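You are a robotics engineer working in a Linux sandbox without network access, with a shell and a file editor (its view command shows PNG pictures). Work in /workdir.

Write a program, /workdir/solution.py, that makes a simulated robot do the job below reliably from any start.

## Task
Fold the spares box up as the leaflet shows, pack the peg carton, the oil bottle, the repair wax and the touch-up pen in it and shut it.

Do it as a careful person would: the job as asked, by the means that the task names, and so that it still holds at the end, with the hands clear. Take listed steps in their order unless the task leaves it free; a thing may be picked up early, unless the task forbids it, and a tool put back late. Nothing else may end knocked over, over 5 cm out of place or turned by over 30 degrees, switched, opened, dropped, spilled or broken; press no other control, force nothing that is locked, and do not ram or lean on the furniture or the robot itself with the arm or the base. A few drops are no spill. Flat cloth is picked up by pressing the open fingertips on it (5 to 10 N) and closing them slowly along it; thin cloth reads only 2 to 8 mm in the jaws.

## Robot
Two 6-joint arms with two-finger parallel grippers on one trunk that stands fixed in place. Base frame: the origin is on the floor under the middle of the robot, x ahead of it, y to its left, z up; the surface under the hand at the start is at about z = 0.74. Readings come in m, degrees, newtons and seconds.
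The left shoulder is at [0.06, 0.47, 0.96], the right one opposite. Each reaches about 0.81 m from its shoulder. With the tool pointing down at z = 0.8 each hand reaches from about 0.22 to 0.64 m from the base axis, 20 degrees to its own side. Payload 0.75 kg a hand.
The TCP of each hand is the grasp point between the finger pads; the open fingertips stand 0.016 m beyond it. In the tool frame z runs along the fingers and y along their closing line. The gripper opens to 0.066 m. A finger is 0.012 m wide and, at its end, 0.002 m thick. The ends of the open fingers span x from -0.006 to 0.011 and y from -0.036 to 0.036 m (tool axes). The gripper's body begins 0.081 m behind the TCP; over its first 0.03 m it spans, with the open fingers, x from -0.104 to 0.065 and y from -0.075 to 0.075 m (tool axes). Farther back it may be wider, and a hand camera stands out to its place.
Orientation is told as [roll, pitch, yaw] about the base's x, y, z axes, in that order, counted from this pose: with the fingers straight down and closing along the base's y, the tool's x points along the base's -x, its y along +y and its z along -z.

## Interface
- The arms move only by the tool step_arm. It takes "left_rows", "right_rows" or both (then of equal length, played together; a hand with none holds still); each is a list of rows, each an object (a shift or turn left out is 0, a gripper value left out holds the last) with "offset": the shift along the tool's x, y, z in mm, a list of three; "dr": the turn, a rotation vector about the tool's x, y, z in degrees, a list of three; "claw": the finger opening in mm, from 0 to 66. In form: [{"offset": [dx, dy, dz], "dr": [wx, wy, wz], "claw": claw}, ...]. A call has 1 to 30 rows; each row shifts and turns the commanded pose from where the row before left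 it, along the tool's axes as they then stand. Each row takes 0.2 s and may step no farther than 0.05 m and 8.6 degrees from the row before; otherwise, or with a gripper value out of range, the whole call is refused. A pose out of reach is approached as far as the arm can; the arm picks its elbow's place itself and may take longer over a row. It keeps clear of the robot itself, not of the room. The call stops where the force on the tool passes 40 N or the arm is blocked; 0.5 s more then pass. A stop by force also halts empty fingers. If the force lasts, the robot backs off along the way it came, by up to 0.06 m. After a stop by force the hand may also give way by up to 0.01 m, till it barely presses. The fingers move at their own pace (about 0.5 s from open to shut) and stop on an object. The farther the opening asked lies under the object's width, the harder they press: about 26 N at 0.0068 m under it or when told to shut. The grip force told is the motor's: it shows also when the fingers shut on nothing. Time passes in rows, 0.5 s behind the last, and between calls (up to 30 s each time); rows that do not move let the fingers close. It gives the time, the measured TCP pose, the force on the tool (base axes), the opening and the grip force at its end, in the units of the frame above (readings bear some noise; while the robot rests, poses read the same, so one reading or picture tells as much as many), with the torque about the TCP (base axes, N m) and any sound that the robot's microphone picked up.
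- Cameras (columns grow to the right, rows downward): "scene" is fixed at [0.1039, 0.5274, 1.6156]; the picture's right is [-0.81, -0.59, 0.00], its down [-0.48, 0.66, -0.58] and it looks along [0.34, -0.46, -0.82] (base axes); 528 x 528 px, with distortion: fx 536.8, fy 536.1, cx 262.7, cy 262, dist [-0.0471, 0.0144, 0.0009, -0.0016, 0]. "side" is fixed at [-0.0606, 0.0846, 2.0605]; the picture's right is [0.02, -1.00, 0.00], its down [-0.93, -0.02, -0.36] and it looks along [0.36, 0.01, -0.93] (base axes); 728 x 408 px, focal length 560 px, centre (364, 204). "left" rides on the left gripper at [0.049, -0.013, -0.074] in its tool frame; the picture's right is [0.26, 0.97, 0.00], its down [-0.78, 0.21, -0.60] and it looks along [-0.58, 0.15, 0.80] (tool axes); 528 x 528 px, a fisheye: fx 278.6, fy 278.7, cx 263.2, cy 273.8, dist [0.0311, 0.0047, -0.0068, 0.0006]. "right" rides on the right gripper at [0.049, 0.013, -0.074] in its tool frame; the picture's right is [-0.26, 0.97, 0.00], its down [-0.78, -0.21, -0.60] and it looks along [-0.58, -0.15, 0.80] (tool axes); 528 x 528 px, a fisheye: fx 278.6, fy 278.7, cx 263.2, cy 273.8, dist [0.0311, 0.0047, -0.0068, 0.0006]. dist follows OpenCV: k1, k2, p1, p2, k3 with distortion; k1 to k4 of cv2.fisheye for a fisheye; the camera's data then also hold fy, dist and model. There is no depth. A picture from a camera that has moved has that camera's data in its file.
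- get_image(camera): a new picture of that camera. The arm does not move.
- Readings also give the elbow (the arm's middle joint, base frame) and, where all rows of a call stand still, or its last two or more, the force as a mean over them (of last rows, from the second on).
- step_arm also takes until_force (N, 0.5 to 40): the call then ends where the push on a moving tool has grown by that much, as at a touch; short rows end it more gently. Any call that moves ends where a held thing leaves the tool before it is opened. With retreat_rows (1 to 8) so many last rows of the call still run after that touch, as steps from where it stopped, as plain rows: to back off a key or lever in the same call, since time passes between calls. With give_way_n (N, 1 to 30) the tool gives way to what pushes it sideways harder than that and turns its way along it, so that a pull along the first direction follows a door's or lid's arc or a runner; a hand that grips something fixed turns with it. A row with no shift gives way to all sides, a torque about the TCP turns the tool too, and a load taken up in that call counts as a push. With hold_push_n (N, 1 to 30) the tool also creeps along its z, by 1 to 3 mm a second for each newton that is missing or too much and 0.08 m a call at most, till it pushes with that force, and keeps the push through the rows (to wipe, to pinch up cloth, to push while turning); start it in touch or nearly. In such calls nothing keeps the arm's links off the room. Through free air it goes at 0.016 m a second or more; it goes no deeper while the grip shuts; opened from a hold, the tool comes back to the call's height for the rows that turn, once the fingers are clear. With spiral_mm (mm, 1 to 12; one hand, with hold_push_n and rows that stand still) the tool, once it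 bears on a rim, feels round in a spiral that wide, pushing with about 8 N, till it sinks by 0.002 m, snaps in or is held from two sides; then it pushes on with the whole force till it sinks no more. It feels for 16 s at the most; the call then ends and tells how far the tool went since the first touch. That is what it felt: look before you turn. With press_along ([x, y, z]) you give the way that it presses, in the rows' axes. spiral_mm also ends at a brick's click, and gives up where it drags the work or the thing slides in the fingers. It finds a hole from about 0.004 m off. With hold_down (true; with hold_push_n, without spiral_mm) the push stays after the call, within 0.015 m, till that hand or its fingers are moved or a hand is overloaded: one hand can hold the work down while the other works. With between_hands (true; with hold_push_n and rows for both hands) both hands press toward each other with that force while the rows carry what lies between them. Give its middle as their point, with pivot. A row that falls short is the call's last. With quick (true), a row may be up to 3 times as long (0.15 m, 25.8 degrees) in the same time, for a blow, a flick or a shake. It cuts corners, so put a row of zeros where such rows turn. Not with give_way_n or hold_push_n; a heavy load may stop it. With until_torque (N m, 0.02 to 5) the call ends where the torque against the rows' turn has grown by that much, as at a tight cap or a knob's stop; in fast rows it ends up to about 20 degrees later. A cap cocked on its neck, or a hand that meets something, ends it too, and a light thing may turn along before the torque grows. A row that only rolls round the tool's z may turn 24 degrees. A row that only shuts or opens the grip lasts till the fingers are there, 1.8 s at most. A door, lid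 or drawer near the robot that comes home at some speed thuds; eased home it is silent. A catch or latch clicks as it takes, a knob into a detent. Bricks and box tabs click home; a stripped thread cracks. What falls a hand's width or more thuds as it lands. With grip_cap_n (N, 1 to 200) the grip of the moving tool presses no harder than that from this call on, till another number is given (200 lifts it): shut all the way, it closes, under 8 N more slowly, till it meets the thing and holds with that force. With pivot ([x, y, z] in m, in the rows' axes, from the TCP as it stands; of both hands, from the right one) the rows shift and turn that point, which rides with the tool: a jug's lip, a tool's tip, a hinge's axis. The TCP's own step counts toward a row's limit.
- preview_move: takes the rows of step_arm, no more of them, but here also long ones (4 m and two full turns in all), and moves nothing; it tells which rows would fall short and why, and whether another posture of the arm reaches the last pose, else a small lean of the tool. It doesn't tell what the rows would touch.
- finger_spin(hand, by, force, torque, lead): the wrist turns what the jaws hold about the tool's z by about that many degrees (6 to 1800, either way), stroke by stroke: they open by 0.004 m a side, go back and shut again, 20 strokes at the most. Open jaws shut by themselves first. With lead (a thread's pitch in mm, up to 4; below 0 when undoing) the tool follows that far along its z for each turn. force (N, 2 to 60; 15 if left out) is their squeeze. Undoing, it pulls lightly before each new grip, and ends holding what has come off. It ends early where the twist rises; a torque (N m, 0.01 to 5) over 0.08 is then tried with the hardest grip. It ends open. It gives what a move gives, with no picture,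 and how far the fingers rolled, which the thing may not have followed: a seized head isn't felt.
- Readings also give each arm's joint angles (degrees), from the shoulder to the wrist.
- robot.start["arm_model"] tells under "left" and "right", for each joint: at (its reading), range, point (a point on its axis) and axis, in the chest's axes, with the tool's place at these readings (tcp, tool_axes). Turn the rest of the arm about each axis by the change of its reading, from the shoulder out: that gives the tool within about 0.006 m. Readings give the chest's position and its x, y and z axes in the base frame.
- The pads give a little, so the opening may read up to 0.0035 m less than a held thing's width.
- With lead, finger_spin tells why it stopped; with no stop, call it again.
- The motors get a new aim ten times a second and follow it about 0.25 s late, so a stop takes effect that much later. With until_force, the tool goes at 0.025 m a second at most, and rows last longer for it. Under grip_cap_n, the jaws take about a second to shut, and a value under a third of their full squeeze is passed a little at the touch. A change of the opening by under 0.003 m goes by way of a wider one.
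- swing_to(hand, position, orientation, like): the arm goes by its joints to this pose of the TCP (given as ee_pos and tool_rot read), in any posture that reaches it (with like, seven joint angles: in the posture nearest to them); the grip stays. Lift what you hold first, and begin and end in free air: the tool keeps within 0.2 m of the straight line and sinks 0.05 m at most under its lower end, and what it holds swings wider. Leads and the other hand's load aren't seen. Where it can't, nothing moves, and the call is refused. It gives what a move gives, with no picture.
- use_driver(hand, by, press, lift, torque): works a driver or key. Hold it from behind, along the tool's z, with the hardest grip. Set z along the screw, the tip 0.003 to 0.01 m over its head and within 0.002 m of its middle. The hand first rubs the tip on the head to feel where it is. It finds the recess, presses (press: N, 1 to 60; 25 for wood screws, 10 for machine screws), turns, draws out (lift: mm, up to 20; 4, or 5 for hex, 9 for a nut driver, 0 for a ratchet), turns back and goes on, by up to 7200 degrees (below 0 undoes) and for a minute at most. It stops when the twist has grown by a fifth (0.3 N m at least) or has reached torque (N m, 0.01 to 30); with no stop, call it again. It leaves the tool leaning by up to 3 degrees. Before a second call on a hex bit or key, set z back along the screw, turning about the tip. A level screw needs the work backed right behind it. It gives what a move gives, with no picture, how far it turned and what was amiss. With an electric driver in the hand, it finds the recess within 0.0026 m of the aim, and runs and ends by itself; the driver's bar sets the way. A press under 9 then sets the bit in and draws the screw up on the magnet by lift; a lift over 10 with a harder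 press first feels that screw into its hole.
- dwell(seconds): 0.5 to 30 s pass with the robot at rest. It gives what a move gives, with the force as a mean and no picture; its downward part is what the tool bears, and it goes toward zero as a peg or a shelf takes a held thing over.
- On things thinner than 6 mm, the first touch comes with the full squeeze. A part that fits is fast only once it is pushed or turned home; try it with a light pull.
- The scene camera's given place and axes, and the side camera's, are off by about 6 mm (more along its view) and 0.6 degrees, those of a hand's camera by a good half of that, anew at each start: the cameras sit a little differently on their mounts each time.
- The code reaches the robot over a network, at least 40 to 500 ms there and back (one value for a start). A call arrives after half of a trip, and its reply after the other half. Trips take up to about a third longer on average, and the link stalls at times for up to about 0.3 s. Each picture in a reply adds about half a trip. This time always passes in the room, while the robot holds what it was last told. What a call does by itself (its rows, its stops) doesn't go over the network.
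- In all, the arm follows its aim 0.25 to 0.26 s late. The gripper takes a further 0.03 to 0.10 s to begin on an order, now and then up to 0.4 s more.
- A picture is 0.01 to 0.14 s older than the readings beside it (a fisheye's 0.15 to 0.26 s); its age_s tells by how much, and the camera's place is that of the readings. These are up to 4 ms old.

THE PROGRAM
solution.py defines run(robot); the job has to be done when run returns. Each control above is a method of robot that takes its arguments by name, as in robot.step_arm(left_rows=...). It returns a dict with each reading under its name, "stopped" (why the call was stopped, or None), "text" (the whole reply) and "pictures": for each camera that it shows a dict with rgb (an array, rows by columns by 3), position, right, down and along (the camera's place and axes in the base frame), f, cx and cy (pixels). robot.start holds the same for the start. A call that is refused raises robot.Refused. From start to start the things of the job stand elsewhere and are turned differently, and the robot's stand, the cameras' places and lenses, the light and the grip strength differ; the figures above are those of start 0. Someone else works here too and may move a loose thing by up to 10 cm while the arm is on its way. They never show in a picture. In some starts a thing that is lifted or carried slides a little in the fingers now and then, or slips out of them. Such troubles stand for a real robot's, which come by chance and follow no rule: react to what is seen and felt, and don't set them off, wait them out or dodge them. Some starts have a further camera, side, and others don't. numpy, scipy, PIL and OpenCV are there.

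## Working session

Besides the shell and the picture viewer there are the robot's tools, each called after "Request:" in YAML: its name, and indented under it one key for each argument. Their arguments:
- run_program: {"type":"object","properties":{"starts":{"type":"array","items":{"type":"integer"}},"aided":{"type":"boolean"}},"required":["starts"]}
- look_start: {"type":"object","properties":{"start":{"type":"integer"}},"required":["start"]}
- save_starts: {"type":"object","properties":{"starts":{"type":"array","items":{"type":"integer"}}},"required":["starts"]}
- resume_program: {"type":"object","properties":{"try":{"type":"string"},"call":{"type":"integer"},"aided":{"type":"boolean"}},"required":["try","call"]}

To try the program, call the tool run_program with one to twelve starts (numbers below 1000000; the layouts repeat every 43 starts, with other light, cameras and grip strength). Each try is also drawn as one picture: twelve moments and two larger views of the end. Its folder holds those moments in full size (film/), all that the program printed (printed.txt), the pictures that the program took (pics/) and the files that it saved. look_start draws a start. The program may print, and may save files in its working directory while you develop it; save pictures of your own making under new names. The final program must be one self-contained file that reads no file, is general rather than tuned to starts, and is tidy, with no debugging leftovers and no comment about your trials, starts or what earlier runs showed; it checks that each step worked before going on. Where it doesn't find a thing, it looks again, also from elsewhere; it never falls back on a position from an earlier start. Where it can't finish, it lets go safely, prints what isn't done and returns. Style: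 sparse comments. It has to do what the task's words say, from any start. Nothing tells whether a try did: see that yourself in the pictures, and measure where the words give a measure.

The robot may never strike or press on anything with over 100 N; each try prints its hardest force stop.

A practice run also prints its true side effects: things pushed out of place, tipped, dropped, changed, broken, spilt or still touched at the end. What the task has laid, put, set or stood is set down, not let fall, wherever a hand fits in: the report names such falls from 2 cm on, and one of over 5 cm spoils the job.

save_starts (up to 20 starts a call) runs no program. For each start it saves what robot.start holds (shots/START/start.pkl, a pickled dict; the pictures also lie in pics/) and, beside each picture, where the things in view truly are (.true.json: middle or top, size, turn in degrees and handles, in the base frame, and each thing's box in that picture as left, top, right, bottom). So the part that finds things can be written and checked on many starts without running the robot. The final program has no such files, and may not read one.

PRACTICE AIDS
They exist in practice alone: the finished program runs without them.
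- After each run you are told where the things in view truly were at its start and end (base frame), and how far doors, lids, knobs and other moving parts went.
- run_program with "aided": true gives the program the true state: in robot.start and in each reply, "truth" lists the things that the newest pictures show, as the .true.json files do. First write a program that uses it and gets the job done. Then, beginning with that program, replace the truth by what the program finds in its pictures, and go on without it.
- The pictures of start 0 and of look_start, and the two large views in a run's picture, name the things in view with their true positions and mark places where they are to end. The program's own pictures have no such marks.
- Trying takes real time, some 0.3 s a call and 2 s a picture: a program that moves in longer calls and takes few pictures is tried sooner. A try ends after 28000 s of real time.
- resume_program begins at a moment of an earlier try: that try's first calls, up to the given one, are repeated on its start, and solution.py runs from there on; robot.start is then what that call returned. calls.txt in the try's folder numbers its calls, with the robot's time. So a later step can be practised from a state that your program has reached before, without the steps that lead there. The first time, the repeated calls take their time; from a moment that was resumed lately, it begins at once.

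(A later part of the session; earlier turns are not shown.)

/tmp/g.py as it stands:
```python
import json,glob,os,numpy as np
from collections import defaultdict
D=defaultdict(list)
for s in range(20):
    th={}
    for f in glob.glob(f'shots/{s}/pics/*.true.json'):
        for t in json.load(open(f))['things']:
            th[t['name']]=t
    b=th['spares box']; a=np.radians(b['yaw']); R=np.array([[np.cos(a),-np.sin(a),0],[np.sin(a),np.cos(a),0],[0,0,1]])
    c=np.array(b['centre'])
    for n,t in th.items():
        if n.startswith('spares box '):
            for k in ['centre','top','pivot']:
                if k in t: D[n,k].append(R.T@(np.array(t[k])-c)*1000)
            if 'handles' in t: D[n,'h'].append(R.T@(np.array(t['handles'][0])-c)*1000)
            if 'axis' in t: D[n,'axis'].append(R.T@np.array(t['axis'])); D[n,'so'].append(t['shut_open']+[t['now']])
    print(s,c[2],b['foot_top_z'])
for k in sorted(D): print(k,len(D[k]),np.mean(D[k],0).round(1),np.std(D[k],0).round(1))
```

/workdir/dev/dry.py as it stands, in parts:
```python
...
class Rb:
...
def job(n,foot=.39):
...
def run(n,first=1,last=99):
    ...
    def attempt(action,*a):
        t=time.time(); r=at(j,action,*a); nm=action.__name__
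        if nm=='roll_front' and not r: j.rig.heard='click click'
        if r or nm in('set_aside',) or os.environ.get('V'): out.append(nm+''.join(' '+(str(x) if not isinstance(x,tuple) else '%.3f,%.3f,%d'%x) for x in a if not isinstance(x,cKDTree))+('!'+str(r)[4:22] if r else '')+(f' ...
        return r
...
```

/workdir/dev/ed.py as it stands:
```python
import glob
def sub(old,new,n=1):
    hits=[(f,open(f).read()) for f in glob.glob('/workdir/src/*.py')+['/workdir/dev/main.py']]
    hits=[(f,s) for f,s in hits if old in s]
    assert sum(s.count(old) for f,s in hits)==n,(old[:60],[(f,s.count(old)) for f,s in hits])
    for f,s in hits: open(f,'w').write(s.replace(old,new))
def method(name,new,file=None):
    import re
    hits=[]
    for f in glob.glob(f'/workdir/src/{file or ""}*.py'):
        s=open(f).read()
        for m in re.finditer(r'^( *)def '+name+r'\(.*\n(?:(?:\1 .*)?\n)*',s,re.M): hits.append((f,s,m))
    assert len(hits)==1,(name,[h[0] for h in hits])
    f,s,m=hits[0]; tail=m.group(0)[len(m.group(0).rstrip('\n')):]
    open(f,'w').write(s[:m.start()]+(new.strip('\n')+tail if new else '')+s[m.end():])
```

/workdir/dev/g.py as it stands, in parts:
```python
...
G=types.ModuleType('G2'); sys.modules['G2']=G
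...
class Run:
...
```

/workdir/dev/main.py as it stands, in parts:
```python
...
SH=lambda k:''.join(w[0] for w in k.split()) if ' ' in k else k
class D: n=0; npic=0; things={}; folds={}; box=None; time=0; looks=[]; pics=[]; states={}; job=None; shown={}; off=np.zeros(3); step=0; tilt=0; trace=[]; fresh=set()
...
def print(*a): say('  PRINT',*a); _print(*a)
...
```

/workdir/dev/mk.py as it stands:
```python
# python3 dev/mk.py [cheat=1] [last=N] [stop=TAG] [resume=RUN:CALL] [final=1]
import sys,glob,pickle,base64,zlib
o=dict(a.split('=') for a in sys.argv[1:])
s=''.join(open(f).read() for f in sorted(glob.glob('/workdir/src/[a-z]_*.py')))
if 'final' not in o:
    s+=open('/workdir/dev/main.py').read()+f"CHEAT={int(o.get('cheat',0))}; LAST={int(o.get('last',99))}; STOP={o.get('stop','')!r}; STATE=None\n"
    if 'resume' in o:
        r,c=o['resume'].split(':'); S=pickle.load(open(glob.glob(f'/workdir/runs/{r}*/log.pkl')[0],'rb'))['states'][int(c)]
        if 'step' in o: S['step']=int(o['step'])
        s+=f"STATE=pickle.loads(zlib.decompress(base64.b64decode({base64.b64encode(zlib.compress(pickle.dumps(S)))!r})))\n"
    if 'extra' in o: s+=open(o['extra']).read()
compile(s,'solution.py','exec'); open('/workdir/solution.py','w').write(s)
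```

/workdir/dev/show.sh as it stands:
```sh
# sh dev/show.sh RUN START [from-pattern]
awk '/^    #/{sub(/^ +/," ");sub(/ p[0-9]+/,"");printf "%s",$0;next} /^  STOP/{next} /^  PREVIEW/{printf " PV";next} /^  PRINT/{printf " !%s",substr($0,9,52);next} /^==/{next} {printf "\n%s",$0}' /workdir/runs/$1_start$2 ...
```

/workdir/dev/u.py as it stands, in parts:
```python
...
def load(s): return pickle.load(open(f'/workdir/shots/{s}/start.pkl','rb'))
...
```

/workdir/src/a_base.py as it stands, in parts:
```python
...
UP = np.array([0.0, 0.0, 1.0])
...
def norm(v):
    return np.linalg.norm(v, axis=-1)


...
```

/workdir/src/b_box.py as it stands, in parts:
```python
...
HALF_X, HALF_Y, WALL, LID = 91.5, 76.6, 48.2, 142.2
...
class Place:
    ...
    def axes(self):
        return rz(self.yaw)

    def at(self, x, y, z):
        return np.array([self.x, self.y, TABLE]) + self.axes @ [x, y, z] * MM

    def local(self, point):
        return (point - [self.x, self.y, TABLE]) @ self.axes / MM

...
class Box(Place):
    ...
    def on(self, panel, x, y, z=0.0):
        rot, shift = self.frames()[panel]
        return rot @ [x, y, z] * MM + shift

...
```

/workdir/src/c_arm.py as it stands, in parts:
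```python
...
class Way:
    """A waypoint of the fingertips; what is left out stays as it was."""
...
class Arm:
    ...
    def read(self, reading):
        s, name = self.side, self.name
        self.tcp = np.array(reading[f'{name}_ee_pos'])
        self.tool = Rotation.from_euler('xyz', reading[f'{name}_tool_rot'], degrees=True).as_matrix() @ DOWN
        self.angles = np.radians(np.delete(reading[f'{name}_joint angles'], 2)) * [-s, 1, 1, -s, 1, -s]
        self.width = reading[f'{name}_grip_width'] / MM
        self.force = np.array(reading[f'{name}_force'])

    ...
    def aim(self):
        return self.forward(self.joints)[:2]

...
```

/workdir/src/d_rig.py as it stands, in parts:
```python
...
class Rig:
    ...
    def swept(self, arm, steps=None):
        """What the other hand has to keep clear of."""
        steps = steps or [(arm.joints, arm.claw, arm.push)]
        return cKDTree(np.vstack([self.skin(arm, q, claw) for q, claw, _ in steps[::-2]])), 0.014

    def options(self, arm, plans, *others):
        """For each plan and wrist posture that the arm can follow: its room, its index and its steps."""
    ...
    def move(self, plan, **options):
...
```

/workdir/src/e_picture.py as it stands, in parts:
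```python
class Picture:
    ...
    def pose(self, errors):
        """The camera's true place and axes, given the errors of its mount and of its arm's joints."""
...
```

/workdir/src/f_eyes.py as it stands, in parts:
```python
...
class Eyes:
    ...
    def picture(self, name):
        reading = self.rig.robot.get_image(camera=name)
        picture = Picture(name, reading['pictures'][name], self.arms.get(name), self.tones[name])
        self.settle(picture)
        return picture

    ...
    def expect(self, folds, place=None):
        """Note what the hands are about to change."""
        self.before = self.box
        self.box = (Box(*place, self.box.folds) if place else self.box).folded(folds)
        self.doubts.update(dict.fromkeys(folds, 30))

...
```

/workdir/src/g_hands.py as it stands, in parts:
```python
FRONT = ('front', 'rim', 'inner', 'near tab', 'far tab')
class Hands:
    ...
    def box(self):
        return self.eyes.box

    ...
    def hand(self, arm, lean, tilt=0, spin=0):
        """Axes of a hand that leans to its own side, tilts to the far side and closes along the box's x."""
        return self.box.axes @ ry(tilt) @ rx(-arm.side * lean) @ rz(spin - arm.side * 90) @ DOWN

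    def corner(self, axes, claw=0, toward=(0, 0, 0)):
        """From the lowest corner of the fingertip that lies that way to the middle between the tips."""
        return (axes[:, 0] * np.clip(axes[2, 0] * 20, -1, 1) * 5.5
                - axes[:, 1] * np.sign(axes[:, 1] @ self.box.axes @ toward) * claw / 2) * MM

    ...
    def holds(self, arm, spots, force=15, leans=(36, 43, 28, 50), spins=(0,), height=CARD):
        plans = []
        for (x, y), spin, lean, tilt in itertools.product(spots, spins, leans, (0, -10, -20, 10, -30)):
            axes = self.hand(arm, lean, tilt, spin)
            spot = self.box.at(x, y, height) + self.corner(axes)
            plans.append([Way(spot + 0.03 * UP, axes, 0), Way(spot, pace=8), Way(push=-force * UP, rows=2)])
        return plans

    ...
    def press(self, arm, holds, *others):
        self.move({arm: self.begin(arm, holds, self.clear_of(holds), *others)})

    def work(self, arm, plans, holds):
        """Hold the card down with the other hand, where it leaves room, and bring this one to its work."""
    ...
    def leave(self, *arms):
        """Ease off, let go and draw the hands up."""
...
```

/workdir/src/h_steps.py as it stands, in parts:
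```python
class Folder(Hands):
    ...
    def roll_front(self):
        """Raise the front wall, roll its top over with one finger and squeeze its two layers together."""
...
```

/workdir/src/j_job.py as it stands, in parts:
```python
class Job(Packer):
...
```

```bash
cd /workdir; cat dev/main.py; grep -n "" runs/050_start4/trace.txt | sed -n 1,3p | cut -c1-400; awk '$1>=379 && $1<=398' runs/050_start4/trace.txt | cut -c1-330; echo; sh dev/show.sh 050 12 ease_front | head -8
```

```text
# ---------------- development wrapper ----------------
import pickle, base64, zlib, time as _time, traceback
TN={'front':'front wall','rim':'wall top','inner':'inner wall','back':'back wall','lid':'lid','flap':'lid flap'}
for a_,b_ in(('far','left'),('near','right')):
    TN.update({f'{a_} side':f'{b_} side',f'{a_} front ear':f'{b_} front ear',f'{a_} back ear':f'{b_} back ear',f'{a_} wing':f'{b_} lid wing'})
NT={'spares box '+v:k for k,v in TN.items()}
I_=lambda v:','.join(str(int(round(x))) for x in v)
SH=lambda k:''.join(w[0] for w in k.split()) if ' ' in k else k
class D: n=0; npic=0; things={}; folds={}; box=None; time=0; looks=[]; pics=[]; states={}; job=None; shown={}; off=np.zeros(3); step=0; tilt=0; trace=[]; fresh=set()
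def say(*a):
    with open('dev.txt','a') as f: f.write(' '.join(map(str,a))+'\n')
_print=print
def print(*a): say('  PRINT',*a); _print(*a)
class Proxy:
    def __init__(s,r,start): s.r=r; s.start=start; s.Refused=r.Refused; s.note(start)
    def note(s,r):
        D.time=r.get('time',D.time)
        for t in r.get('truth',()):
            D.things[t['name']]=t
            if t['name']=='spares box': D.box=(*t['centre'][:2],t['yaw']%360-180); D.tilt=t['tilt']
            elif t['name'] in NT: D.folds[NT[t['name']]]=t['now']; D.fresh.add(NT[t['name']])
    def __getattr__(s,k):
        def f(**kw):
            r=getattr(s.r,k)(**kw); D.n+=1; s.note(r)
            if k=='get_image': D.npic+=1; a=D.job.eyes.arms.get(kw['camera']); D.pics.append((kw['camera'],a and a.angles,D.n,{k:v for k,v in D.things.items() if k in SIZES}))
            if k=='step_arm' and 'out of reach' in r['text']: say('  SHORT',D.n,[r[a+'_joint angles'] for a in('left','right') if a+' hand out' in r['text']])
            if k=='step_arm' and r['stopped']: say('  STOP',D.n,r['stopped'])
            if k=='preview_move' and 'fall short' in r['text']: say('  PREVIEW',r['text'][:150])
            return r
        return f
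_take=Rig.take
def take(self,r):
    h=self.heard
    try: _take(self,r)
    finally:
        b=D.job.box
        if D.box: b=Place(*(np.array(D.box)+D.off))
        D.trace.append(f"#{D.n} t{D.time:.0f} "+'|'.join(f"{a.name[0].upper()}{I_(b.local(a.pose()[0]))} aim{I_(b.local(a.aim()[0]))} w{a.width:.1f} F{I_(a.force)}" for a in self.arms)+(f"|B{I_([b.x*1e3,b.y*1e3,b.yaw,D.tilt])} " if D.box else '')+self.heard[len(h):])
Rig.take=take
def flat(b): return (b.x,b.y,b.yaw,dict(b.folds))
_look=Eyes.look
def look(self):
    before,doubts=flat(self.box),dict(self.doubts); t=_time.process_time(); D.fresh=set(); err=''
    try: _look(self)
    except Failed as f:
        err=' LOOKFAIL'
        if not CHEAT: raise
    finally:
        b=self.box; D.looks.append(dict(pic=D.npic,before=before,doubts=doubts,after=flat(b),truth=D.box and (*D.box,dict(D.folds)),fresh=set(D.fresh),errors=dict(self.errors),off=D.off,n=D.n,tilt=D.tilt,npics=len(self.pictures)))
        ch=[k for k in NAMES if abs(b.folds[k]-D.shown.get(k,(0,0))[0])>2.5 or abs(D.folds.get(k,0)-D.shown.get(k,(0,0))[1])>2.5 or doubts.get(k,0)>10]
        D.shown.update({k:(b.folds[k],D.folds.get(k,0)) for k in ch})
        d=np.array(flat(b)[:3])-(D.box or flat(b)[:3])-D.off
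        say(f"    #{D.n} t{D.time:.0f} p{D.npic} B{I_([b.x*1e3,b.y*1e3,b.yaw])} d{d[0]*1e3:.1f},{d[1]*1e3:.1f},{d[2]:.1f} a{agreement(self.pictures,b,2):.2f}"+(f' tilt{D.tilt:.0f}' if D.tilt>1 else '')+err,*[f"{SH(k)}{b.folds[k]:.0f}/{D.folds.get(k,0):.0f}{'' if k in D.fresh else '?'}" for k in ch])
    if CHEAT and D.box:
        bad={k:v for k,v in D.folds.items() if k in D.fresh and k in doubts and abs(v-b.folds[k])>(5 if 'side' in k or k in('back','lid') else 9)}
        if bad or err or np.any(np.abs(d)>(.005,.005,2)):
            say('    CHEAT'); self.box=Box(*(np.array(D.box)+D.off if err or np.any(np.abs(d)>(.005,.005,2)) else flat(b)[:3]),{**b.folds,**bad}); self.doubts=dict.fromkeys(self.doubts,7)
Eyes.look=look
ARMKEYS='error claw tcp tool angles width force command joints slack trim push'.split()
def save(j):
    D.states[D.n]=dict(start=D.start,step=D.step,errors=dict(j.eyes.errors),tones=j.eyes.tones,box=flat(j.box),doubts=dict(j.eyes.doubts),spares={k:(v.x,v.y,v.yaw,k) for k,v in j.spares.items()},table=j.table.__dict__,arms=[{k:getattr(a,k) for k in ARMKEYS} for a in j.rig.arms],heard=j.rig.heard,n=D.n,off=D.off,folds=dict(D.folds),tbox=D.box,shown=dict(D.shown),things=dict(D.things))
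def dump():
    pickle.dump(dict(looks=D.looks,pics=D.pics,states=D.states,start=D.start),open('log.pkl','wb')); open('trace.txt','w').write('\n'.join(D.trace)+'\n')
_attempt=Job.attempt
def attempt(self,action,*a):
    tag=action.__name__+''.join(' '+(str(x) if not isinstance(x,tuple) else I_(np.array(x)*(1e3,1e3,1))) for x in a if not isinstance(x,cKDTree))
    if STOP and tag.startswith(STOP): raise Failed('dev stop')
    say(tag); D.trace.append(tag)
    r=_attempt(self,action,*a); save(self)
    if D.box and action.__name__ in('pack','shut'):
        T=Place(*D.box); say('     ',*[f"{k[:3]}{I_(self.box.local(v.at(0,0,0))[:2])}/{I_([*T.local(np.array(D.things[k]['centre'])),(D.things[k]['yaw']-T.yaw)%180-90])}" for k,v in self.spares.items() if v.floor and k in D.things])
    return r
Job.attempt=attempt
_steps=Job.steps
def steps(self):
    D.job=self; out=[]
    if STATE:
        S=STATE; self.eyes.errors=S['errors']; self.eyes.tones=S['tones']; self.eyes.box=self.eyes.before=Box(*S['box']); self.eyes.doubts=S['doubts']; self.spares={k:Spare(*v) for k,v in S['spares'].items()}
        self.table=Table.__new__(Table); self.table.__dict__=S['table']; self.rig.heard=S['heard']; self.mind()
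        for a,v in zip(self.rig.arms,S['arms']): a.__dict__.update(v)
        D.n,D.off,D.folds,D.box,D.shown,D.things=S['n'],S['off'],S['folds'],S['tbox'],S['shown'],S['things']
    for i,st in enumerate(_steps(self)):
        def f(i=i,st=st):
            D.step=i; say('==',st.__name__,f'cpu{_time.process_time():.0f}'); st()
            if i==0:
                if D.box: D.off=np.array(flat(self.box)[:3])-D.box
                say('  box',I_(np.array(flat(self.box)[:3])*(1e3,1e3,1)),'off',np.round(D.off*(1e3,1e3,1),1),'table',I_([self.table.near*1e3,self.table.right*1e3]),'err',*[I_(np.degrees(a.error)) for a in self.rig.arms],*[k[:3]+I_((v.at(0,0,0)[:2]-D.things[k]['centre'][:2])*1e3 if k in D.things else []) for k,v in self.spares.items()],f'#{D.n}')
                D.step=1; save(self)
        f.__name__=st.__name__
        if (STATE['step'] if STATE else 0)<=i<=LAST: out.append(f)
    return out
Job.steps=steps
_run=run
def run(robot):
    st=STATE['start'] if STATE else robot.start
    D.start={**{k:v for k,v in st.items() if k!='truth'},'pictures':dict.fromkeys(st['pictures'])}
    try: _run(Proxy(robot,st))
    except Exception: say(traceback.format_exc()[-1500:]); _print('CRASH')
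    finally: dump(); say('END',f't{D.time:.0f} cpu{_time.process_time():.0f}',*[f'{SH(k)}{v:.0f}' for k,v in D.folds.items()])
1:#2 t2 L-185,255,246 aim-185,255,246 w65.9 F0,0,0|R-89,-111,233 aim-90,-111,230 w65.9 F1,0,0|B444,-164,-14,0 
2:#5 t6 L-185,255,246 aim-185,255,246 w65.9 F-1,0,0|R-89,83,210 aim-87,85,210 w65.9 F-2,-2,-1|B444,-164,-14,0 
3:#8 t9 L-185,255,246 aim-185,255,246 w65.9 F0,0,0|R30,-81,129 aim27,-82,130 w65.9 F2,1,-1|B444,-164,-14,0 

ease_front #280 t498 B408,-147,3 d0.9,-0.3,-0.7 a0.75 front10/9 fs87/85? nfe87/88
ease_front #298 t527 B408,-146,3 d0.9,0.4,-0.5 a0.74 front10/10 fs87/85? fbe77/74
shift -1 370,-125,-5 #309 t543 B370,-124,-4 d0.0,0.1,-0.5 a0.68 fbe71/74 ns89/88? nbe80/82
roll_front #328 t596 B372,-127,-6 d0.3,-0.9,0.3 a0.69 front90/90 rim90/80 inner90/100 fs90/89? ffe90/90 fbe73/74 nfe90/90
lock_front 0 #340 t610 B372,-127,-6 d0.1,-0.8,0.3 a0.70 rim90/87 inner90/92
bring 370,-100,-3 #351 t633 B369,-103,-2 d-0.5,-0.2,0.4 a0.74 fs90/92?
pinch_ear 1 -1 #370 t672 B369,-103,-2 d-0.6,-0.4,0.1 a0.73 fbe99/99 nbe76/82
pinch_ear -1 -1 #389 t710 B370,-110,-2 d-0.6,-0.4,-0.2 a0.73 nbe97/101
```

```bash
cd /workdir; for s in 4 0 8 12; do echo "== $s"; awk '/^roll_front/{c++} c==1&&/^lock_front/{exit} c==1{print}' runs/050_start$s/trace.txt | cut -c1-170; done
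```

```text
== 4
roll_front
#380 t697 L-8,152,124 aim-10,151,125 w65.9 F1,0,0|R-13,-149,128 aim-13,-150,125 w65.9 F0,0,0|B388,-136,2,0 
#382 t703 L-8,152,124 aim-10,151,125 w65.9 F0,-1,0|R-1,-23,35 aim0,-24,33 w0.0 F-1,0,0|B388,-136,2,0 
#383 t705 L-8,152,124 aim-10,151,125 w65.9 F1,0,0|R-3,-26,0 aim0,-24,3 w0.0 F3,3,8|B388,-136,2,0 
#386 t712 L-3,191,44 aim-3,191,46 w0.0 F0,-1,-1|R-2,-25,0 aim1,-23,3 w0.0 F3,1,5|B387,-137,2,0 
#387 t719 L-11,73,58 aim-7,72,59 w44.4 F-5,11,12|R-3,-25,0 aim-1,-19,3 w0.0 F2,0,6|B390,-141,0,0 
#388 t723 L-15,74,7 aim-7,77,14 w8.3 F2,-6,3|R-3,-25,0 aim1,-22,3 w0.0 F2,2,4|B388,-138,0,0 
#389 t727 L-11,73,6 aim-15,76,0 w29.5 F0,1,7|R-3,-24,0 aim1,-20,3 w0.0 F0,0,8|B388,-140,0,0 
#390 t730 L-12,63,67 aim-11,60,75 w30.8 F2,-1,-1|R-6,-35,80 aim-6,-37,75 w0.0 F1,1,0|B390,-127,2,7 
#392 t734 L-11,63,68 aim-11,60,75 w30.8 F1,-2,-1|R-13,-157,129 aim-13,-158,125 w65.9 F0,0,0|B390,-127,2,8 
#394 t741 L-11,144,117 aim-12,146,125 w65.8 F3,-3,-1|R-11,-153,129 aim-12,-154,125 w65.9 F-1,-2,0|B389,-131,2,0 
#395 t743 L-10,146,116 aim-12,146,125 w65.8 F3,-2,-1|R-11,-153,129 aim-12,-154,125 w65.9 F0,0,1|B389,-131,2,0 
== 0
roll_front
#279 t573 L-9,152,121 aim-11,151,125 w65.9 F0,0,0|R-14,-148,127 aim-14,-151,125 w65.5 F0,0,0|B386,-133,1,0 
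#281 t579 L-9,152,122 aim-11,151,125 w65.9 F0,-1,0|R3,-21,33 aim5,-23,34 w0.0 F0,0,0|B386,-133,1,0 
#282 t581 L-10,152,122 aim-12,151,125 w65.9 F0,0,0|R3,-20,3 aim4,-24,4 w0.0 F3,4,9|B387,-132,1,0 
#285 t588 L-3,192,43 aim-4,190,46 w0.0 F0,-1,-1|R4,-21,4 aim5,-24,4 w0.0 F3,3,9|B386,-132,1,0 
#286 t595 L-5,75,57 aim-8,71,59 w44.5 F-4,10,14|R3,-20,3 aim3,-20,4 w0.0 F2,0,12|B389,-136,-1,0 
#287 t600 L-13,68,30 aim-10,79,14 w18.7 F-6,7,20|R3,-20,3 aim3,-20,4 w0.0 F2,0,12|B389,-136,-1,0 
#288 t604 L-13,73,22 aim-10,79,14 w8.2 F-7,9,17|R3,-20,3 aim3,-20,4 w0.0 F2,1,10|B389,-136,-1,0 
#289 t606 L-10,72,6 aim-10,72,6 w19.9 F0,-2,1|R3,-20,4 aim4,-20,3 w0.0 F-2,-2,6|B389,-137,-1,0 
#290 t609 L-12,61,76 aim-10,60,75 w30.8 F-1,1,0|R4,-32,78 aim2,-33,75 w0.0 F2,1,0|B390,-124,0,9 
#292 t614 L-12,61,76 aim-11,60,75 w30.8 F0,0,-1|R-13,-157,126 aim-12,-157,125 w65.5 F-2,0,-1|B391,-124,0,9 
#294 t619 L-13,144,126 aim-13,142,125 w65.9 F-1,0,0|R-12,-158,127 aim-11,-158,125 w65.5 F-1,0,1|B388,-123,1,0 
== 8
roll_front
#310 t504 L-7,150,122 aim-10,150,125 w65.9 F2,-3,1|R-10,-148,126 aim-11,-150,125 w65.7 F-2,-1,0|B386,-136,-1,0 
#312 t509 L-8,150,122 aim-10,150,125 w65.9 F2,-1,0|R-1,-22,32 aim0,-25,33 w0.0 F0,0,0|B386,-136,-1,0 
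#313 t511 L-8,150,122 aim-10,150,125 w65.9 F2,-1,0|R1,-23,0 aim0,-25,3 w0.0 F1,1,12|B386,-136,-1,0 
#316 t518 L-4,190,45 aim-4,190,46 w0.0 F1,0,-1|R0,-23,0 aim0,-25,3 w0.0 F3,2,9|B386,-136,-1,0 
#317 t524 L-9,75,57 aim-7,71,59 w43.9 F-5,11,12|R1,-23,0 aim-2,-21,3 w0.0 F2,0,9|B388,-140,-3,0 
#318 t529 L-6,67,39 aim-8,79,14 w25.8 F-2,4,21|R1,-23,0 aim-2,-21,3 w0.0 F2,0,11|B388,-140,-3,0 
#319 t533 L-8,76,17 aim-8,79,14 w8.4 F2,-5,8|R1,-22,0 aim-2,-21,3 w0.0 F2,0,9|B388,-140,-3,0 
#320 t536 L-6,75,6 aim-5,75,7 w25.5 F-1,2,1|R1,-22,1 aim1,-22,1 w0.0 F-1,0,1|B388,-140,-3,0 
#321 t539 L-5,64,74 aim-4,62,75 w30.4 F2,-4,0|R1,-36,76 aim-1,-35,75 w0.0 F0,0,0|B389,-127,-1,10 
#323 t543 L-5,64,74 aim-4,62,75 w30.4 F0,-3,-1|R-13,-159,127 aim-13,-158,125 w65.5 F-2,0,0|B389,-127,-1,10 
#325 t550 L-19,145,126 aim-19,146,125 w65.9 F1,-2,-1|R-13,-155,127 aim-13,-154,125 w65.5 F-1,-2,0|B392,-131,-2,0 
#326 t551 L-19,145,126 aim-19,146,125 w65.9 F2,-2,-1|R-13,-155,127 aim-13,-154,125 w65.5 F0,0,0|B392,-131,-2,0 
== 12
roll_front
#311 t549 L-8,150,124 aim-9,150,125 w66.0 F0,0,-1|R-13,-150,128 aim-13,-150,125 w65.8 F0,0,0|B370,-124,-4,0 
#313 t560 L-8,150,125 aim-9,150,125 w66.0 F0,0,0|R16,-30,33 aim20,-30,35 w0.0 F0,0,-1|B370,-124,-4,0 
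#314 t562 L-9,149,125 aim-9,149,125 w66.0 F1,0,-1|R19,-30,5 aim20,-31,5 w0.0 F3,4,12|B370,-123,-4,0 
#317 t567 L1,188,46 aim0,189,45 w0.0 F1,0,0|R19,-30,5 aim20,-31,5 w0.0 F3,2,12|B370,-123,-4,0 
#318 t574 L-12,66,58 aim-4,69,61 w45.8 F-3,5,5|R19,-29,5 aim18,-28,5 w0.0 F1,1,13|B372,-126,-5,0 
#319 t578 L-16,73,7 aim-6,77,12 w8.6 F-4,3,4|R20,-29,5 aim19,-28,5 w0.0 F0,0,15|B372,-126,-6,0 
#320 t582 L-15,74,2 aim-16,73,0 w29.9 F-2,4,2|R20,-29,5 aim19,-28,5 w0.0 F-2,-3,16|B372,-126,-6,0 
#321 t584 L-15,74,70 aim-15,74,75 w30.1 F2,-2,0|R19,-30,78 aim20,-29,75 w0.0 F-1,-1,-1|B372,-126,-6,0 
#323 t589 L-15,154,123 aim-16,153,125 w66.0 F1,0,-1|R19,-29,78 aim20,-29,75 w0.0 F-1,0,0|B372,-126,-6,0 
#325 t596 L-16,154,123 aim-16,153,125 w66.0 F0,0,-1|R-7,-145,131 aim-8,-147,125 w66.0 F1,0,1|B372,-126,-6,0 
```

```bash
cd /workdir/dev; cat > /tmp/e1.py <<'EOF'
from ed import sub, method
sub("""if D.box else '')+self.heard[len(h):])""","""if D.box else '')+self.heard[len(h):]+' '.join(f'{SH(k)}{v:.0f}' for k,v in D.folds.items() if abs(v-D.tf.get(k,0))>1.5)); D.tf.update({k:v for k,v in D.folds.items() if abs(v-D.tf.get(k,0))>1.5})""")
sub("class D: n=0;","class D: tf={}; n=0;")
sub("""def run(robot):
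    st=STATE""","""def run(robot):
    global STATE
    if STATE: STATE=min(STATE,key=lambda S:sum(norm(a['tcp']-robot.start[n+'_ee_pos']) for a,n in zip(S['arms'],('left','right'))))
    st=STATE""")
sub("""spares={k:(v.x,v.y,v.yaw,k) for""","""spares={k:(v.x,v.y,v.yaw,k,v.floor) for""")
s=open('mk.py').read()
s=s.replace("""        r,c=o['resume'].split(':'); S=pickle.load(open(glob.glob(f'/workdir/runs/{r}*/log.pkl')[0],'rb'))['states'][int(c)]
        if 'step' in o: S['step']=int(o['step'])
""","""        S=[]
        for rc in o['resume'].split(','):
            r,c=rc.split(':'); S.append(pickle.load(open(f'/workdir/runs/{r}/log.pkl','rb'))['states'][int(c)])
            if 'step' in o: S[-1]['step']=int(o['step'])
""")
open('mk.py','w').write(s)
EOF
python3 /tmp/e1.py; cat dry.py; for s in 0 8 9 19; do sh show.sh 050 $s | tail -32 | cut -c1-130; done
```

```text
# kinematic dry run on true layouts: python3 dev/dry.py START... ; V=1 verbose
from g import *
import json
from scipy.spatial import cKDTree
class Rb:
    def __init__(s,st): s.start=st
    def preview_move(s,**k): return {'text':''}
rng=np.random.default_rng(0)
def mv(self,plan,**k):
    n=0
    for a,w in plan.items():
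        st=a.path(w)
        if st is None: raise G.Failed('UNREACH')
        a.rows(st); a.angles=a.joints; tip,a.tool,_=a.forward(a.joints); a.tcp=tip-a.tool@G.TIP; a.width=8.5 if a.claw==0 else a.claw; n=max(n,len(st))
    self.t+=n*.2+1.2
G.Rig.move=mv; G.Rig.dwell=lambda s,t:0; G.Eyes.look=G.Eyes.glance=lambda *a:0
G.Packer.search=lambda *a:0; G.Packer.sighted=lambda s,sp:s.note(sp)
def job(n,foot=.39):
    T=[x for f in glob.glob(f'/workdir/shots/{n}/pics/*.true.json') for x in json.load(open(f))['things']]
    o=np.min([x['centre'] for x in T if x['name']=='screw-in leg'],0); e=o[0]-.075; ly=o[1]; t=u.truth(n)
    j=G.Job(Rb(u.load(n))); j.rig.t=0; j.eyes.box=tbox(t['spares box']); j.rig.heard=''
    j.spares={k:G.Spare(*t[k]['centre'][:2],t[k]['yaw'],k) for k in G.SIZES}
    X,Y=G.CELLS[...,0],G.CELLS[...,1]
    white=((X>e+foot)&(Y>ly-.73)&(Y<ly-.3))|((X>e+.425)&(Y>ly-.27)&(Y<ly+.15))
    occ=white|((X>e+.04)&(X<e+.2)&(Y>ly-.032)&(Y<ly+.125))|((X>e+.228)&(X<e+.335)&(Y>ly+.012)&(Y<ly+.12))|((X>e+.07)&(X<e+.32)&(Y>ly+.155))
    P=types.SimpleNamespace(arm=1,green=3.*(~occ&(X>e)&(Y>ly-.76)),white=3.*white,shows=lambda l,c:l)
    j.table=G.Table([P],[j.box]); j.mind()
    G.Eyes.picture=lambda *a:0
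    for a in j.rig.arms[::-1]: list(j.tour(a))
    return j
def run(n,first=1,last=99):
    j=job(n); at=G.Job.attempt; out=[]; G.print=lambda *a:0
    def attempt(action,*a):
        t=time.time(); r=at(j,action,*a); nm=action.__name__
        if nm=='roll_front' and not r: j.rig.heard='click click'
        if r or nm in('set_aside',) or os.environ.get('V'): out.append(nm+''.join(' '+(str(x) if not isinstance(x,tuple) else '%.3f,%.3f,%d'%x) for x in a if not isinstance(x,cKDTree))+('!'+str(r)[4:22] if r else '')+(f'[{time.time()-t:.0f}s]' if time.time()-t>8 else ''))
        return r
    j.attempt=attempt
    try:
        for st in j.steps()[first:last]: st()
        res='OK'
    except G.Failed as f: res='FAILED '+str(f)
    print(n,f'e{j.table.near:.3f}',res,int(j.rig.t),'; '.join(out),flush=True); return j
if __name__=='__main__':
    for n in sys.argv[1:]: run(int(n))
  box 434,42,-14 off [ 1.3 -2.2 -0. ] table 184,-388 err 1,-1,0,-3,-1,2 0,0,0,0,0,1 peg3,-4 oil2,-3 rep0,-4 tou-2,-3 #61
bring 398,-140,0 #73 t129 B410,-98,-13 d-1.0,-2.9,0.2 a0.67
bring 398,-140,0 #89 t155 B403,-132,-2 d-0.3,0.3,-0.2 a0.65
ease_side -1 #108 t199 B404,-134,-2 d-1.0,0.6,-0.2 a0.64 fs1/1? ns11/13?
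ease_side 1 #126 t236 B404,-132,-3 d-0.7,0.7,-0.2 a0.63 fs9/10? ns17/18?
fold_side 1 #145 t289 B405,-134,-3 d-1.0,0.9,-0.3 a0.57 fs88/86? ffe0/-10 fbe0/-10
fold_side -1 #164 t342 B406,-134,-3 d-0.1,1.1,-0.2 a0.50 ns83/85? nfe0/-7 nbe0/-7
fold_ear -1 -1 #183 t381 B408,-137,-3 d0.0,0.6,-0.2 a0.54 ns74/75? nbe83/82
fold_ear -1 1 #202 t419 B409,-135,-3 d-0.3,1.0,-0.2 a0.56 ns69/69? nfe88/88
fold_ear 1 -1 #221 t458 B411,-137,-3 d0.2,1.2,-0.3 a0.59 fs81/80? fbe75/77
fold_ear 1 1 !fold_ear: the hands have no room side by side #228 t470 B410,-137,-3 d0.1,1.3,-0.2 a0.58
bring 385,-135,0 #240 t491 B383,-133,0 d-0.1,0.7,0.5 a0.59 ns86/86?
fold_ear 1 1 #259 t529 B383,-132,1 d-0.6,0.9,-0.3 a0.63 fs78/76? ffe74/73
ease_front #277 t564 B386,-132,1 d-0.5,1.5,0.2 a0.64 front10/9 fs88/87? nfe85/88 nbe86/82
roll_front !roll_front: stopped in row 8 (left hand): the force  #297 t619 B388,-121,1 d0.1,1.9,-0.1 a0.49 front90/51 rim90/31 inn
lock_front 0 #309 t638 B388,-121,1 d0.1,1.9,-0.1 a0.44 LOOKFAIL front90/46 #316 t646 B388,-121,1 d0.1,1.9,-0.1 a0.44 LOOKFAIL #323
END t663 cpu104 nbe82 ns86 nw1 back0 flap0 lid-0 fw1 fbe77 nfe87 inner69 rim31 front46 ffe83 fs86

  box 434,-75,-26 off [-4.   0.4  0.4] table 228,-440 err 0,0,1,1,0,2 0,0,0,0,1,4 peg-3,0 oil-5,-1 rep-4,-2 tou-4,1 #61
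bring 398,-140,0 #73 t107 B414,-119,-25 d0.5,-0.4,-0.8 a0.70
bring 398,-140,0 #88 t128 B386,-140,-9 d0.4,-0.2,-0.5 a0.70
bring 398,-140,0 #103 t148 B385,-142,-4 d0.3,0.4,-0.5 a0.72
bring 398,-140,0 #121 t171 B396,-140,-3 d-0.2,0.5,-0.2 a0.73
ease_side -1 #140 t208 B397,-143,-3 d-0.5,-0.4,-0.0 a0.72 fs0/1? ns13/13?
ease_side 1 #158 t238 B396,-142,-3 d-0.3,-0.5,-0.6 a0.71 fs10/10? ns18/18?
fold_side 1 #177 t281 B395,-142,-3 d0.3,0.6,-0.7 a0.69 fs85/85? ffe0/-4 fbe0/-4
fold_side -1 #196 t328 B396,-143,-3 d0.2,0.1,-0.7 a0.63 ns84/85? nfe0/-8 nbe0/-8
fold_ear -1 -1 #215 t360 B397,-142,-3 d-0.2,0.5,-0.7 a0.64 ns76/76? nbe81/80
fold_ear -1 1 #234 t394 B401,-144,-3 d-0.3,0.6,-0.3 a0.67 ns70/69? nfe88/89
fold_ear 1 -1 #253 t424 B403,-147,-3 d-0.4,0.3,-0.3 a0.70 fs78/78? fbe75/76
fold_ear 1 1 !fold_ear: the hands have no room side by side #260 t430 B403,-147,-3 d0.2,0.2,-0.3 a0.70
bring 385,-135,0 #271 t444 B384,-136,-1 d-0.1,1.0,-0.0 a0.69 ns86/86?
fold_ear 1 1 #290 t473 B385,-134,-1 d-0.1,0.3,-0.1 a0.69 fs79/77? ffe72/72 fbe72/76
ease_front #308 t500 B386,-135,-1 d-0.2,0.5,-0.0 a0.70 front10/9 fs86/85?
roll_front !roll_front: stopped in row 12 (left hand): the force #329 t551 B393,-131,-3 d1.5,-0.8,-0.9 a0.52 front90/51 rim90/31 i
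lock_front 0 #341 t565 B394,-132,-3 d2.1,-1.0,-1.1 a0.50 front90/47 fs90/84?
roll_front !roll_front: stopped in row 7 (left hand): the force  #365 t624 B395,-126,-3 d-0.2,10.6,0.8 a0.26 LOOKFAIL front90/40 f
END t643 cpu85 ns86 nbe80 back0 lid-0 flap0 nw1 front40 nfe89 fw1 fbe75 fs84 rim31 inner67 ffe79

  box 433,-135,18 off [ 0.  -1.3 -0.2] table 280,-488 err 0,0,0,-2,-1,-2 -2,-1,1,5,0,3 peg2,-4 oil0,-2 rep2,-3 tou1,-4 #61
bring 430,-140,0 #76 t126 B440,-142,5 d-0.6,-0.3,0.2 a0.78
bring 430,-140,0 #94 t153 B435,-137,0 d-0.0,-0.4,0.4 a0.79
ease_side -1 #113 t193 B435,-137,0 d-1.1,-0.2,0.1 a0.79 fs1/1? ns12/13?
ease_side 1 #131 t227 B434,-136,-1 d-0.8,0.0,-0.4 a0.78 fs10/10? ns16/18?
fold_side 1 #150 t274 B434,-139,-1 d-0.8,-0.3,0.1 a0.76 fs85/85? ffe0/-4 fbe0/-4
fold_side -1 #169 t330 B435,-138,-1 d0.2,0.1,0.3 a0.68 ns86/87? nfe0/-12 nbe0/-12
fold_ear -1 -1 #188 t364 B435,-138,-1 d0.2,0.3,0.3 a0.71 ns76/77? nbe83/82
fold_ear -1 1 !fold_ear: stopped in row 7 (left hand): the force on #205 t388 B439,-146,0 d-1.2,-0.6,0.3 a0.74 ns70/70? nfe-12/-12
fold_ear -1 1 #224 t420 B440,-145,0 d-0.7,0.1,0.3 a0.75 ns70/70? nfe93/92
fold_ear 1 -1 #243 t460 B440,-145,0 d-0.1,-0.5,0.4 a0.76 fs78/76? fbe75/74
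fold_ear 1 1 !fold_ear: the hands have no room side by side #250 t468 B440,-145,0 d-0.1,-0.4,0.4 a0.77 fbe73/74
bring 385,-135,0 #261 t484 B384,-133,1 d-0.3,0.5,-0.0 a0.64 ns89/88?
fold_ear 1 1 #280 t520 B384,-133,1 d-0.2,0.4,-0.1 a0.65 fs80/78? ffe69/70
ease_front #298 t554 B384,-131,1 d-0.5,0.2,-0.4 a0.66 front9/8 fs87/85? nbe79/82
ease_front #316 t588 B383,-129,2 d-0.7,0.6,0.3 a0.65 front10/9 fs87/85?
ease_front #334 t625 B382,-128,2 d-0.5,0.6,0.5 a0.64 front9/9 fs87/85? nfe90/91 !Stopped: the front stands at only 9 degrees. Not 
END t637 cpu84 nfe91 ns87 front9 rim1 inner0 nbe82 nw1 back-0 lid0 ffe70 fbe73 fw1 flap0 fs85

  box 444,-138,-1 off [-1.5  1.5 -0.4] table 184,-532 err -1,1,0,3,0,-1 0,0,0,1,1,-2 peg-1,2 oil0,2 rep-1,-1 tou-2,1 #61
set_aside peg carton #80 t158 B445,-138,-1 d0.1,-0.2,-0.0 a0.72
bring 398,-140,0 #94 t180 B404,-137,-2 d0.0,-0.6,-0.2 a0.79
ease_side -1 #113 t223 B405,-136,-1 d0.2,-0.4,0.0 a0.76 fs1/1? ns11/13?
ease_side 1 #131 t259 B403,-135,-2 d0.3,-0.2,0.3 a0.76 fs10/11? ns16/18?
fold_side 1 #150 t310 B402,-135,-2 d-0.3,-0.4,-0.0 a0.77 fs85/84?
fold_side -1 #169 t362 B405,-134,-2 d0.5,0.2,0.1 a0.67 ns86/86? nfe0/-10 nbe0/-10
fold_ear -1 -1 #188 t398 B405,-134,-2 d0.5,0.6,0.1 a0.73 ns76/76? nbe82/81
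fold_ear -1 1 #207 t433 B405,-135,-2 d-0.2,-0.4,0.1 a0.74 ns72/71? nfe88/88
fold_ear 1 -1 #226 t470 B406,-135,-2 d0.1,0.6,0.1 a0.76 fs79/77? fbe75/74
fold_ear 1 1 #245 t507 B405,-135,-2 d0.5,0.4,0.0 a0.75 fs74/72? ffe76/75
ease_front #263 t540 B406,-134,-2 d0.4,0.5,0.6 a0.75 front10/9 fs86/84? ffe73/75 fbe71/74
ease_front #281 t573 B405,-132,-2 d0.5,-0.2,-0.2 a0.74 front9/9 fs86/84? nfe85/87
ease_front #299 t606 B404,-131,-2 d-0.3,-0.2,0.6 a0.74 front9/9 fs86/84? !Stopped: the front stands at only 9 degrees. Not don
END t614 cpu77 back-0 nbe81 ns71 nw1 nfe87 front9 rim1 inner0 lid0 fbe74 fw1 fs84 flap0 ffe75
Traceback (most recent call last):
  File "/tmp/e1.py", line 1, in <module>
    from ed import sub, method
ModuleNotFoundError: No module named 'ed'
```

```bash
cd /workdir/dev; PYTHONPATH=. python3 /tmp/e1.py; sh show.sh 050 12 | grep -i "fold_ear\|pinch" | cut -c1-150; sh show.sh 049 16 | head -8 | cut -c1-170;  sh show.sh 047 16 | grep -i "ear\|front\|shift" | cut -c1-170; ls ../runs/050_start0 ../runs/050_start0/film; sed -n 284,292p ../runs/050_start0/calls.txt | cut -c1-300
```

```text
fold_ear -1 -1 #188 t349 B404,-142,1 d0.6,-0.2,-0.6 a0.71 ns77/78? nbe83/83
fold_ear -1 1 !fold_ear: stopped in row 7 (left hand): the force on #205 t371 B408,-148,3 d0.6,0.7,-0.3 a0.73 ns71/71? nfe-13/-13
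fold_ear -1 1 #224 t402 B408,-148,3 d0.6,0.4,-0.3 a0.76 ns72/71? nfe90/89
fold_ear 1 -1 #243 t435 B407,-148,3 d1.0,-0.3,-0.3 a0.75 fs78/76? fbe76/74
fold_ear 1 1 #262 t469 B407,-147,3 d1.0,0.1,-0.2 a0.77 fs79/78? ffe72/74 fbe73/74
pinch_ear 1 -1 #370 t672 B369,-103,-2 d-0.6,-0.4,0.1 a0.73 fbe99/99 nbe76/82
pinch_ear -1 -1 #389 t710 B370,-110,-2 d-0.6,-0.4,-0.2 a0.73 nbe97/101
roll_front PV #318 t613 B373,-132,-6 d1.4,-0.8,0.5 a0.72 front90/90 rim90/80 inner90/99 fs90/89? ffe90/90 ns90/89? nfe90/90 nbe81/82
pinch_ear 1 -1 #338 t660 B376,-137,-7 d1.3,-0.2,-0.2 a0.72 fbe102/100
pinch_ear -1 -1 #357 t704 B376,-135,-7 d1.1,-0.1,0.6 a0.71 fbe99/100 nbe97/101
raise_back #373 t750 B376,-133,-7 d1.2,0.1,0.6 a0.59 back39/40
bend far wing #395 t815 B378,-137,-8 d0.8,0.3,-0.3 a0.58 flap0/-4 fw79/78 nbe100/100
wring far wing !wring: stopped in row 10 (left hand): the force on t #408 t839 B379,-136,-8 d1.5,0.3,-0.2 a0.56 fbe96/99?
wring far wing #427 t887 B379,-141,-7 d1.7,0.2,-0.2 a0.60 back35/37 fw94/95
bend near wing !bend: the hands have no room side by side #434 t893 B379,-140,-7 d1.9,0.3,-0.2 a0.60
fold_ear -1 -1 #213 t413 B398,-141,-3 d1.7,0.9,0.6 a0.68 ns75/76? nbe85/83
fold_ear -1 1 #232 t446 B398,-141,-3 d2.0,1.1,0.6 a0.71 ns70/70? nfe88/88
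fold_ear 1 -1 #251 t480 B399,-141,-3 d1.3,1.1,-0.3 a0.71 fs77/76? fbe80/78
fold_ear 1 1 #270 t514 B399,-140,-3 d1.3,1.5,-0.3 a0.72 fs75/74? ffe72/73
ease_front #288 t545 B402,-139,-2 d1.5,1.9,-0.1 a0.73 front11/10 fs86/85? fbe76/78 nfe84/87
shift -1 370,-125,-5 #298 t561 B371,-124,-4 d1.3,0.7,0.1 a0.77 ns87/87? nfe87/87
roll_front #317 t615 B372,-129,-6 d1.1,-0.8,0.6 a0.74 front90/90 rim90/70 inner90/108 fs90/89? ffe90/90 ns90/89? nfe90/90 nbe82/82
lock_front 0 #329 t630 B373,-129,-6 d1.4,-0.6,0.5 a0.74
lock_front -45 #341 t644 B373,-130,-6 d1.7,-0.3,0.5 a0.73
lock_front 45 #353 t659 B374,-131,-6 d1.3,-0.8,0.4 a0.73 nbe87/82
lock_front 0 #365 t673 B374,-132,-6 d1.0,-0.5,0.2 a0.73 !Stopped: the tabs did not click home. Not done: fold
END t680 cpu60 nbe82 ns88 lid0 flap0 fw1 nw1 back-0 fs88 fbe77 front90 ffe90 inner107 rim70 nfe90
../runs/050_start0:
calls.txt
dev.txt
film
film.png
log.pkl
pics
printed.txt
solution.py
trace.txt

../runs/050_start0/film:
00_0s.png
01_39s.png
02_70s.png
03_130s.png
04_155s.png
05_212s.png
06_277s.png
07_382s.png
08_460s.png
09_566s.png
10_639s.png
11_663s.png
284 582.7 s preview_move
285 588.3 s step_arm
286 595.2 s step_arm
287 600.1 s step_arm
288 603.8 s step_arm
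289 606.2 s step_arm
290 608.9 s step_arm
291 609.2 s preview_move
292 613.8 s step_arm
```

```bash
cd /workdir/dev; export OMP_NUM_THREADS=1 OPENBLAS_NUM_THREADS=1; cat > /tmp/t1.py <<'EOF'
from g import *
import dry,itertools
for rn,c in (('050_start0',277),('050_start4',378),('050_start8',308),('050_start12',309)):
    j=Run(rn).job(c); L,R=j.left,j.right
    mv=j.move; cnt=[0]
    def stop(*a): raise StopIteration
    j.eyes.fix=stop
    try: j.roll_front()
    except StopIteration: pass
    ax=j.box.axes.T@L.aim()[1]; print(rn,'L z',ax[:,2],'x',ax[:,0],'tilt',np.degrees(np.arcsin(ax[0,2])),'joints',np.degrees(L.joints)); ax=j.box.axes.T@R.aim()[1]; print('   R z',ax[:,2],'x',ax[:,0])
    for x in (70,50,30,-60):
      for spin in (0,90,-90):
        res=[]
        for lean in (20,30,40,50):
            plans=j.holds(R,[(x,G.HALF_Y-4)],22,(lean,),(spin,),G.WALL+3)
            o=sorted(j.rig.options(R,plans,j.rig.swept(L)),key=lambda o:-o[0])
            res.append(f'{o[0][0]*1e3:.0f}({o[0][1]})' if o else '-')
        print('   ',x,spin,res)
EOF
PYTHONPATH=. python3 /tmp/t1.py
```

```text
Traceback (most recent call last):
  File "/tmp/t1.py", line 1, in <module>
    from g import *
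  File "/tmp/g.py", line 9, in <module>
    b=th['spares box']; a=np.radians(b['yaw']); R=np.array([[np.cos(a),-np.sin(a),0],[np.sin(a),np.cos(a),0],[0,0,1]])
      ~~^^^^^^^^^^^^^^
KeyError: 'spares box'
```

```bash
cd /workdir/dev; export OMP_NUM_THREADS=1 OPENBLAS_NUM_THREADS=1; mkdir -p /tmp/old; mv /tmp/g.py /tmp/old/; ls /tmp/*.py | head -50 | tr '\n' ' '; python3 - < /tmp/t1.py
```

```text
/tmp/a.py /tmp/b.py /tmp/c.py /tmp/d.py /tmp/e.py /tmp/e1.py /tmp/t.py /tmp/t1.py /tmp/t2.py /tmp/t3.py 050_start0 L z [ 0.6  0.  -0.8] x [ 0.8 -0.   0.6] tilt 34.000000000000014 joints [-69.5  61.2  52.5  37.6  59.8  91.7]
   R z [ 0.2  0.5 -0.9] x [-1.  -0.  -0.2]
    70 0 ['12(3)', '15(3)', '20(0)', '20(0)']
    70 90 ['17(0)', '17(3)', '19(3)', '20(3)']
    70 -90 ['13(3)', '19(0)', '20(0)', '20(0)']
    50 0 ['9(3)', '17(3)', '20(3)', '20(3)']
    50 90 ['12(3)', '15(3)', '12(3)', '12(3)']
    50 -90 ['8(3)', '18(3)', '20(0)', '20(0)']
    30 0 ['5(3)', '6(3)', '9(3)', '7(3)']
    30 90 ['-', '-1(3)', '3(3)', '6(3)']
    30 -90 ['3(3)', '7(3)', '10(3)', '13(3)']
    -60 0 ['-', '-', '-', '-']
    -60 90 ['-', '-', '-', '-']
    -60 -90 ['-', '-', '-', '-']
050_start4 L z [ 0.6 -0.  -0.8] x [-0.8  0.  -0.6] tilt 34.000000000000014 joints [ -69.1   62.5   49.3 -143.   -61.5   92.9]
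   R z [ 0.   0.5 -0.9] x [-1.  0. -0.]
    70 0 ['-', '-', '5(3)', '20(3)']
    70 90 ['-', '2(0)', '8(3)', '12(3)']
    70 -90 ['-', '-', '6(0)', '19(3)']
    50 0 ['-', '-', '2(3)', '1(3)']
    50 90 ['-', '-6(3)', '-', '2(3)']
    50 -90 ['-', '-', '0(3)', '7(3)']
    30 0 ['-', '-', '-', '-']
    30 90 ['-', '-', '-', '-']
    30 -90 ['-', '-', '-', '-1(3)']
    -60 0 ['-', '-', '-', '-']
    -60 90 ['-', '-', '-', '-']
    -60 -90 ['-', '-', '-', '-']
050_start8 L z [ 0.6  0.  -0.8] x [-0.8 -0.  -0.6] tilt 33.99999999999999 joints [ -68.9   61.4   51.6 -142.7  -59.    94.3]
   R z [-0.   0.5 -0.9] x [-1. -0.  0.]
    70 0 ['-', '-', '5(3)', '20(3)']
    70 90 ['-', '2(0)', '8(3)', '12(3)']
    70 -90 ['-', '-', '6(0)', '19(3)']
    50 0 ['-', '-', '2(3)', '1(3)']
    50 90 ['-', '-6(3)', '-', '2(3)']
    50 -90 ['-', '-', '0(3)', '7(3)']
    30 0 ['-', '-', '-', '-']
    30 90 ['-', '-', '-', '-']
    30 -90 ['-', '-', '-', '-1(3)']
    -60 0 ['-', '-', '-', '-']
    -60 90 ['-', '-', '-', '-']
    -60 -90 ['-', '-', '-', '-']
050_start12 L z [ 0.2  0.  -1. ] x [-1.   0.  -0.2] tilt 11.999999999999996 joints [-62.3  63.   42.3  10.9  68.6 -61.3]
   R z [ 0.3  0.6 -0.8] x [ 0.9 -0.   0.3]
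    70 0 ['-', '-', '-', '-']
    70 90 ['-', '-', '-', '-']
    70 -90 ['-', '-', '-', '-']
    50 0 ['-', '-', '-', '-']
    50 90 ['-', '-', '-', '-']
    50 -90 ['-', '-', '-', '-']
    30 0 ['-', '-', '-', '-']
    30 90 ['-', '-', '-', '-']
    30 -90 ['-', '-', '-', '-']
    -60 0 ['-', '-', '-', '-']
    -60 90 ['-', '-', '-', '-']
    -60 -90 ['-', '-', '-', '-']
```

```bash
cd /workdir/dev; cat > /tmp/x1.py <<'EOF'

def roll_front(self):
        L, R = self.left, self.right
        def plans():
            _, y, z = self.box.local(self.box.on('inner', 0, 176, -1.5))
            stages = [(y + 14, z + 25, 0, 30, 0, 0), (y + 12, max(z - 16, 4), 0, 30, 0, 0),
                      (y - 6, max(z - 12, 7), 0, 30, -2, 0), (158, 32, 0, 30, -2, 1), (135, 60, 0, 28, -3, 1.5)]
            stages += [(105, 78, 20, 22, -3, 1)]
            stages += [(80, 84, 46, 14, -3.5, 0), (62, 82, 46, 10, -4.5, -2.5), (50, 74, 46, 8, -4, -5),
                       (43, 62, 46, 6, -2, -8), (42, 50, 46, 4, -1, -11), (45, 38, 44, 3, 0, -12), (50, 27, 30, 2, 0, -11),
                       (54, 18, 25, 1, 0, -10), (56, 11, 23, 0, 0, -7), (74, 11, 0, 0, 0, -6)]
            for tilt, spin in itertools.product((-20, -28, -12, -34), (-90, 90)):
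                ways = []
                for y, z, claw, lean, *push in stages:
                    axes = self.hand(L, lean, tilt, spin)
                    ways.append(Way(self.box.at(-8, y, z) + self.corner(axes, claw, (0, -1, 0)), axes, claw,
                                    self.box.axes @ [0, *push], rows=3, pace=10))
                yield ways
        ways = self.work(L, plans, self.holds(R, [(0, -25), (15, -30)], spins=(-90, 90, 0)))
        self.eyes.expect(dict.fromkeys(FRONT[:3], 90))
        self.move({L: ways[:4]})
        for w in ways[4:]:
            self.move({L: [w]}); self.eyes.picture('right')
        for force in (4, 6, 8, 8, 8, 8):
            if L.width < 11.5:
                break
            self.move({L: [Way(push=self.box.axes @ [0, side * force, -5], rows=3) for side in (-1, 1, 1, 0)]})
        self.eyes.picture('right')
        self.move({L: [Way(L.pose()[0], claw=6, push=-8 * UP, rows=3)]})
        self.leave(R)
        self.press(R, self.holds(R, [(x, HALF_Y - 4) for x in (60, 70)], 22, (30, 40, 50), (0, 90, -90), WALL + 3))
        self.eyes.picture('right')
        self.move({L: [Way(claw=0, push=-8 * UP, rows=3)]})
        self.move({L: [Way(claw=30, push=-8 * UP, rows=3)]})
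        self.eyes.picture('right')
Job.roll_front = roll_front
def fold_front(self):
    self.attempt(self.roll_front)
Job.fold_front = fold_front
EOF
cd ..; python3 dev/mk.py resume=050_start0:277,050_start4:378,050_start8:308 last=4 extra=/tmp/x1.py
```

```text
(no output)
```

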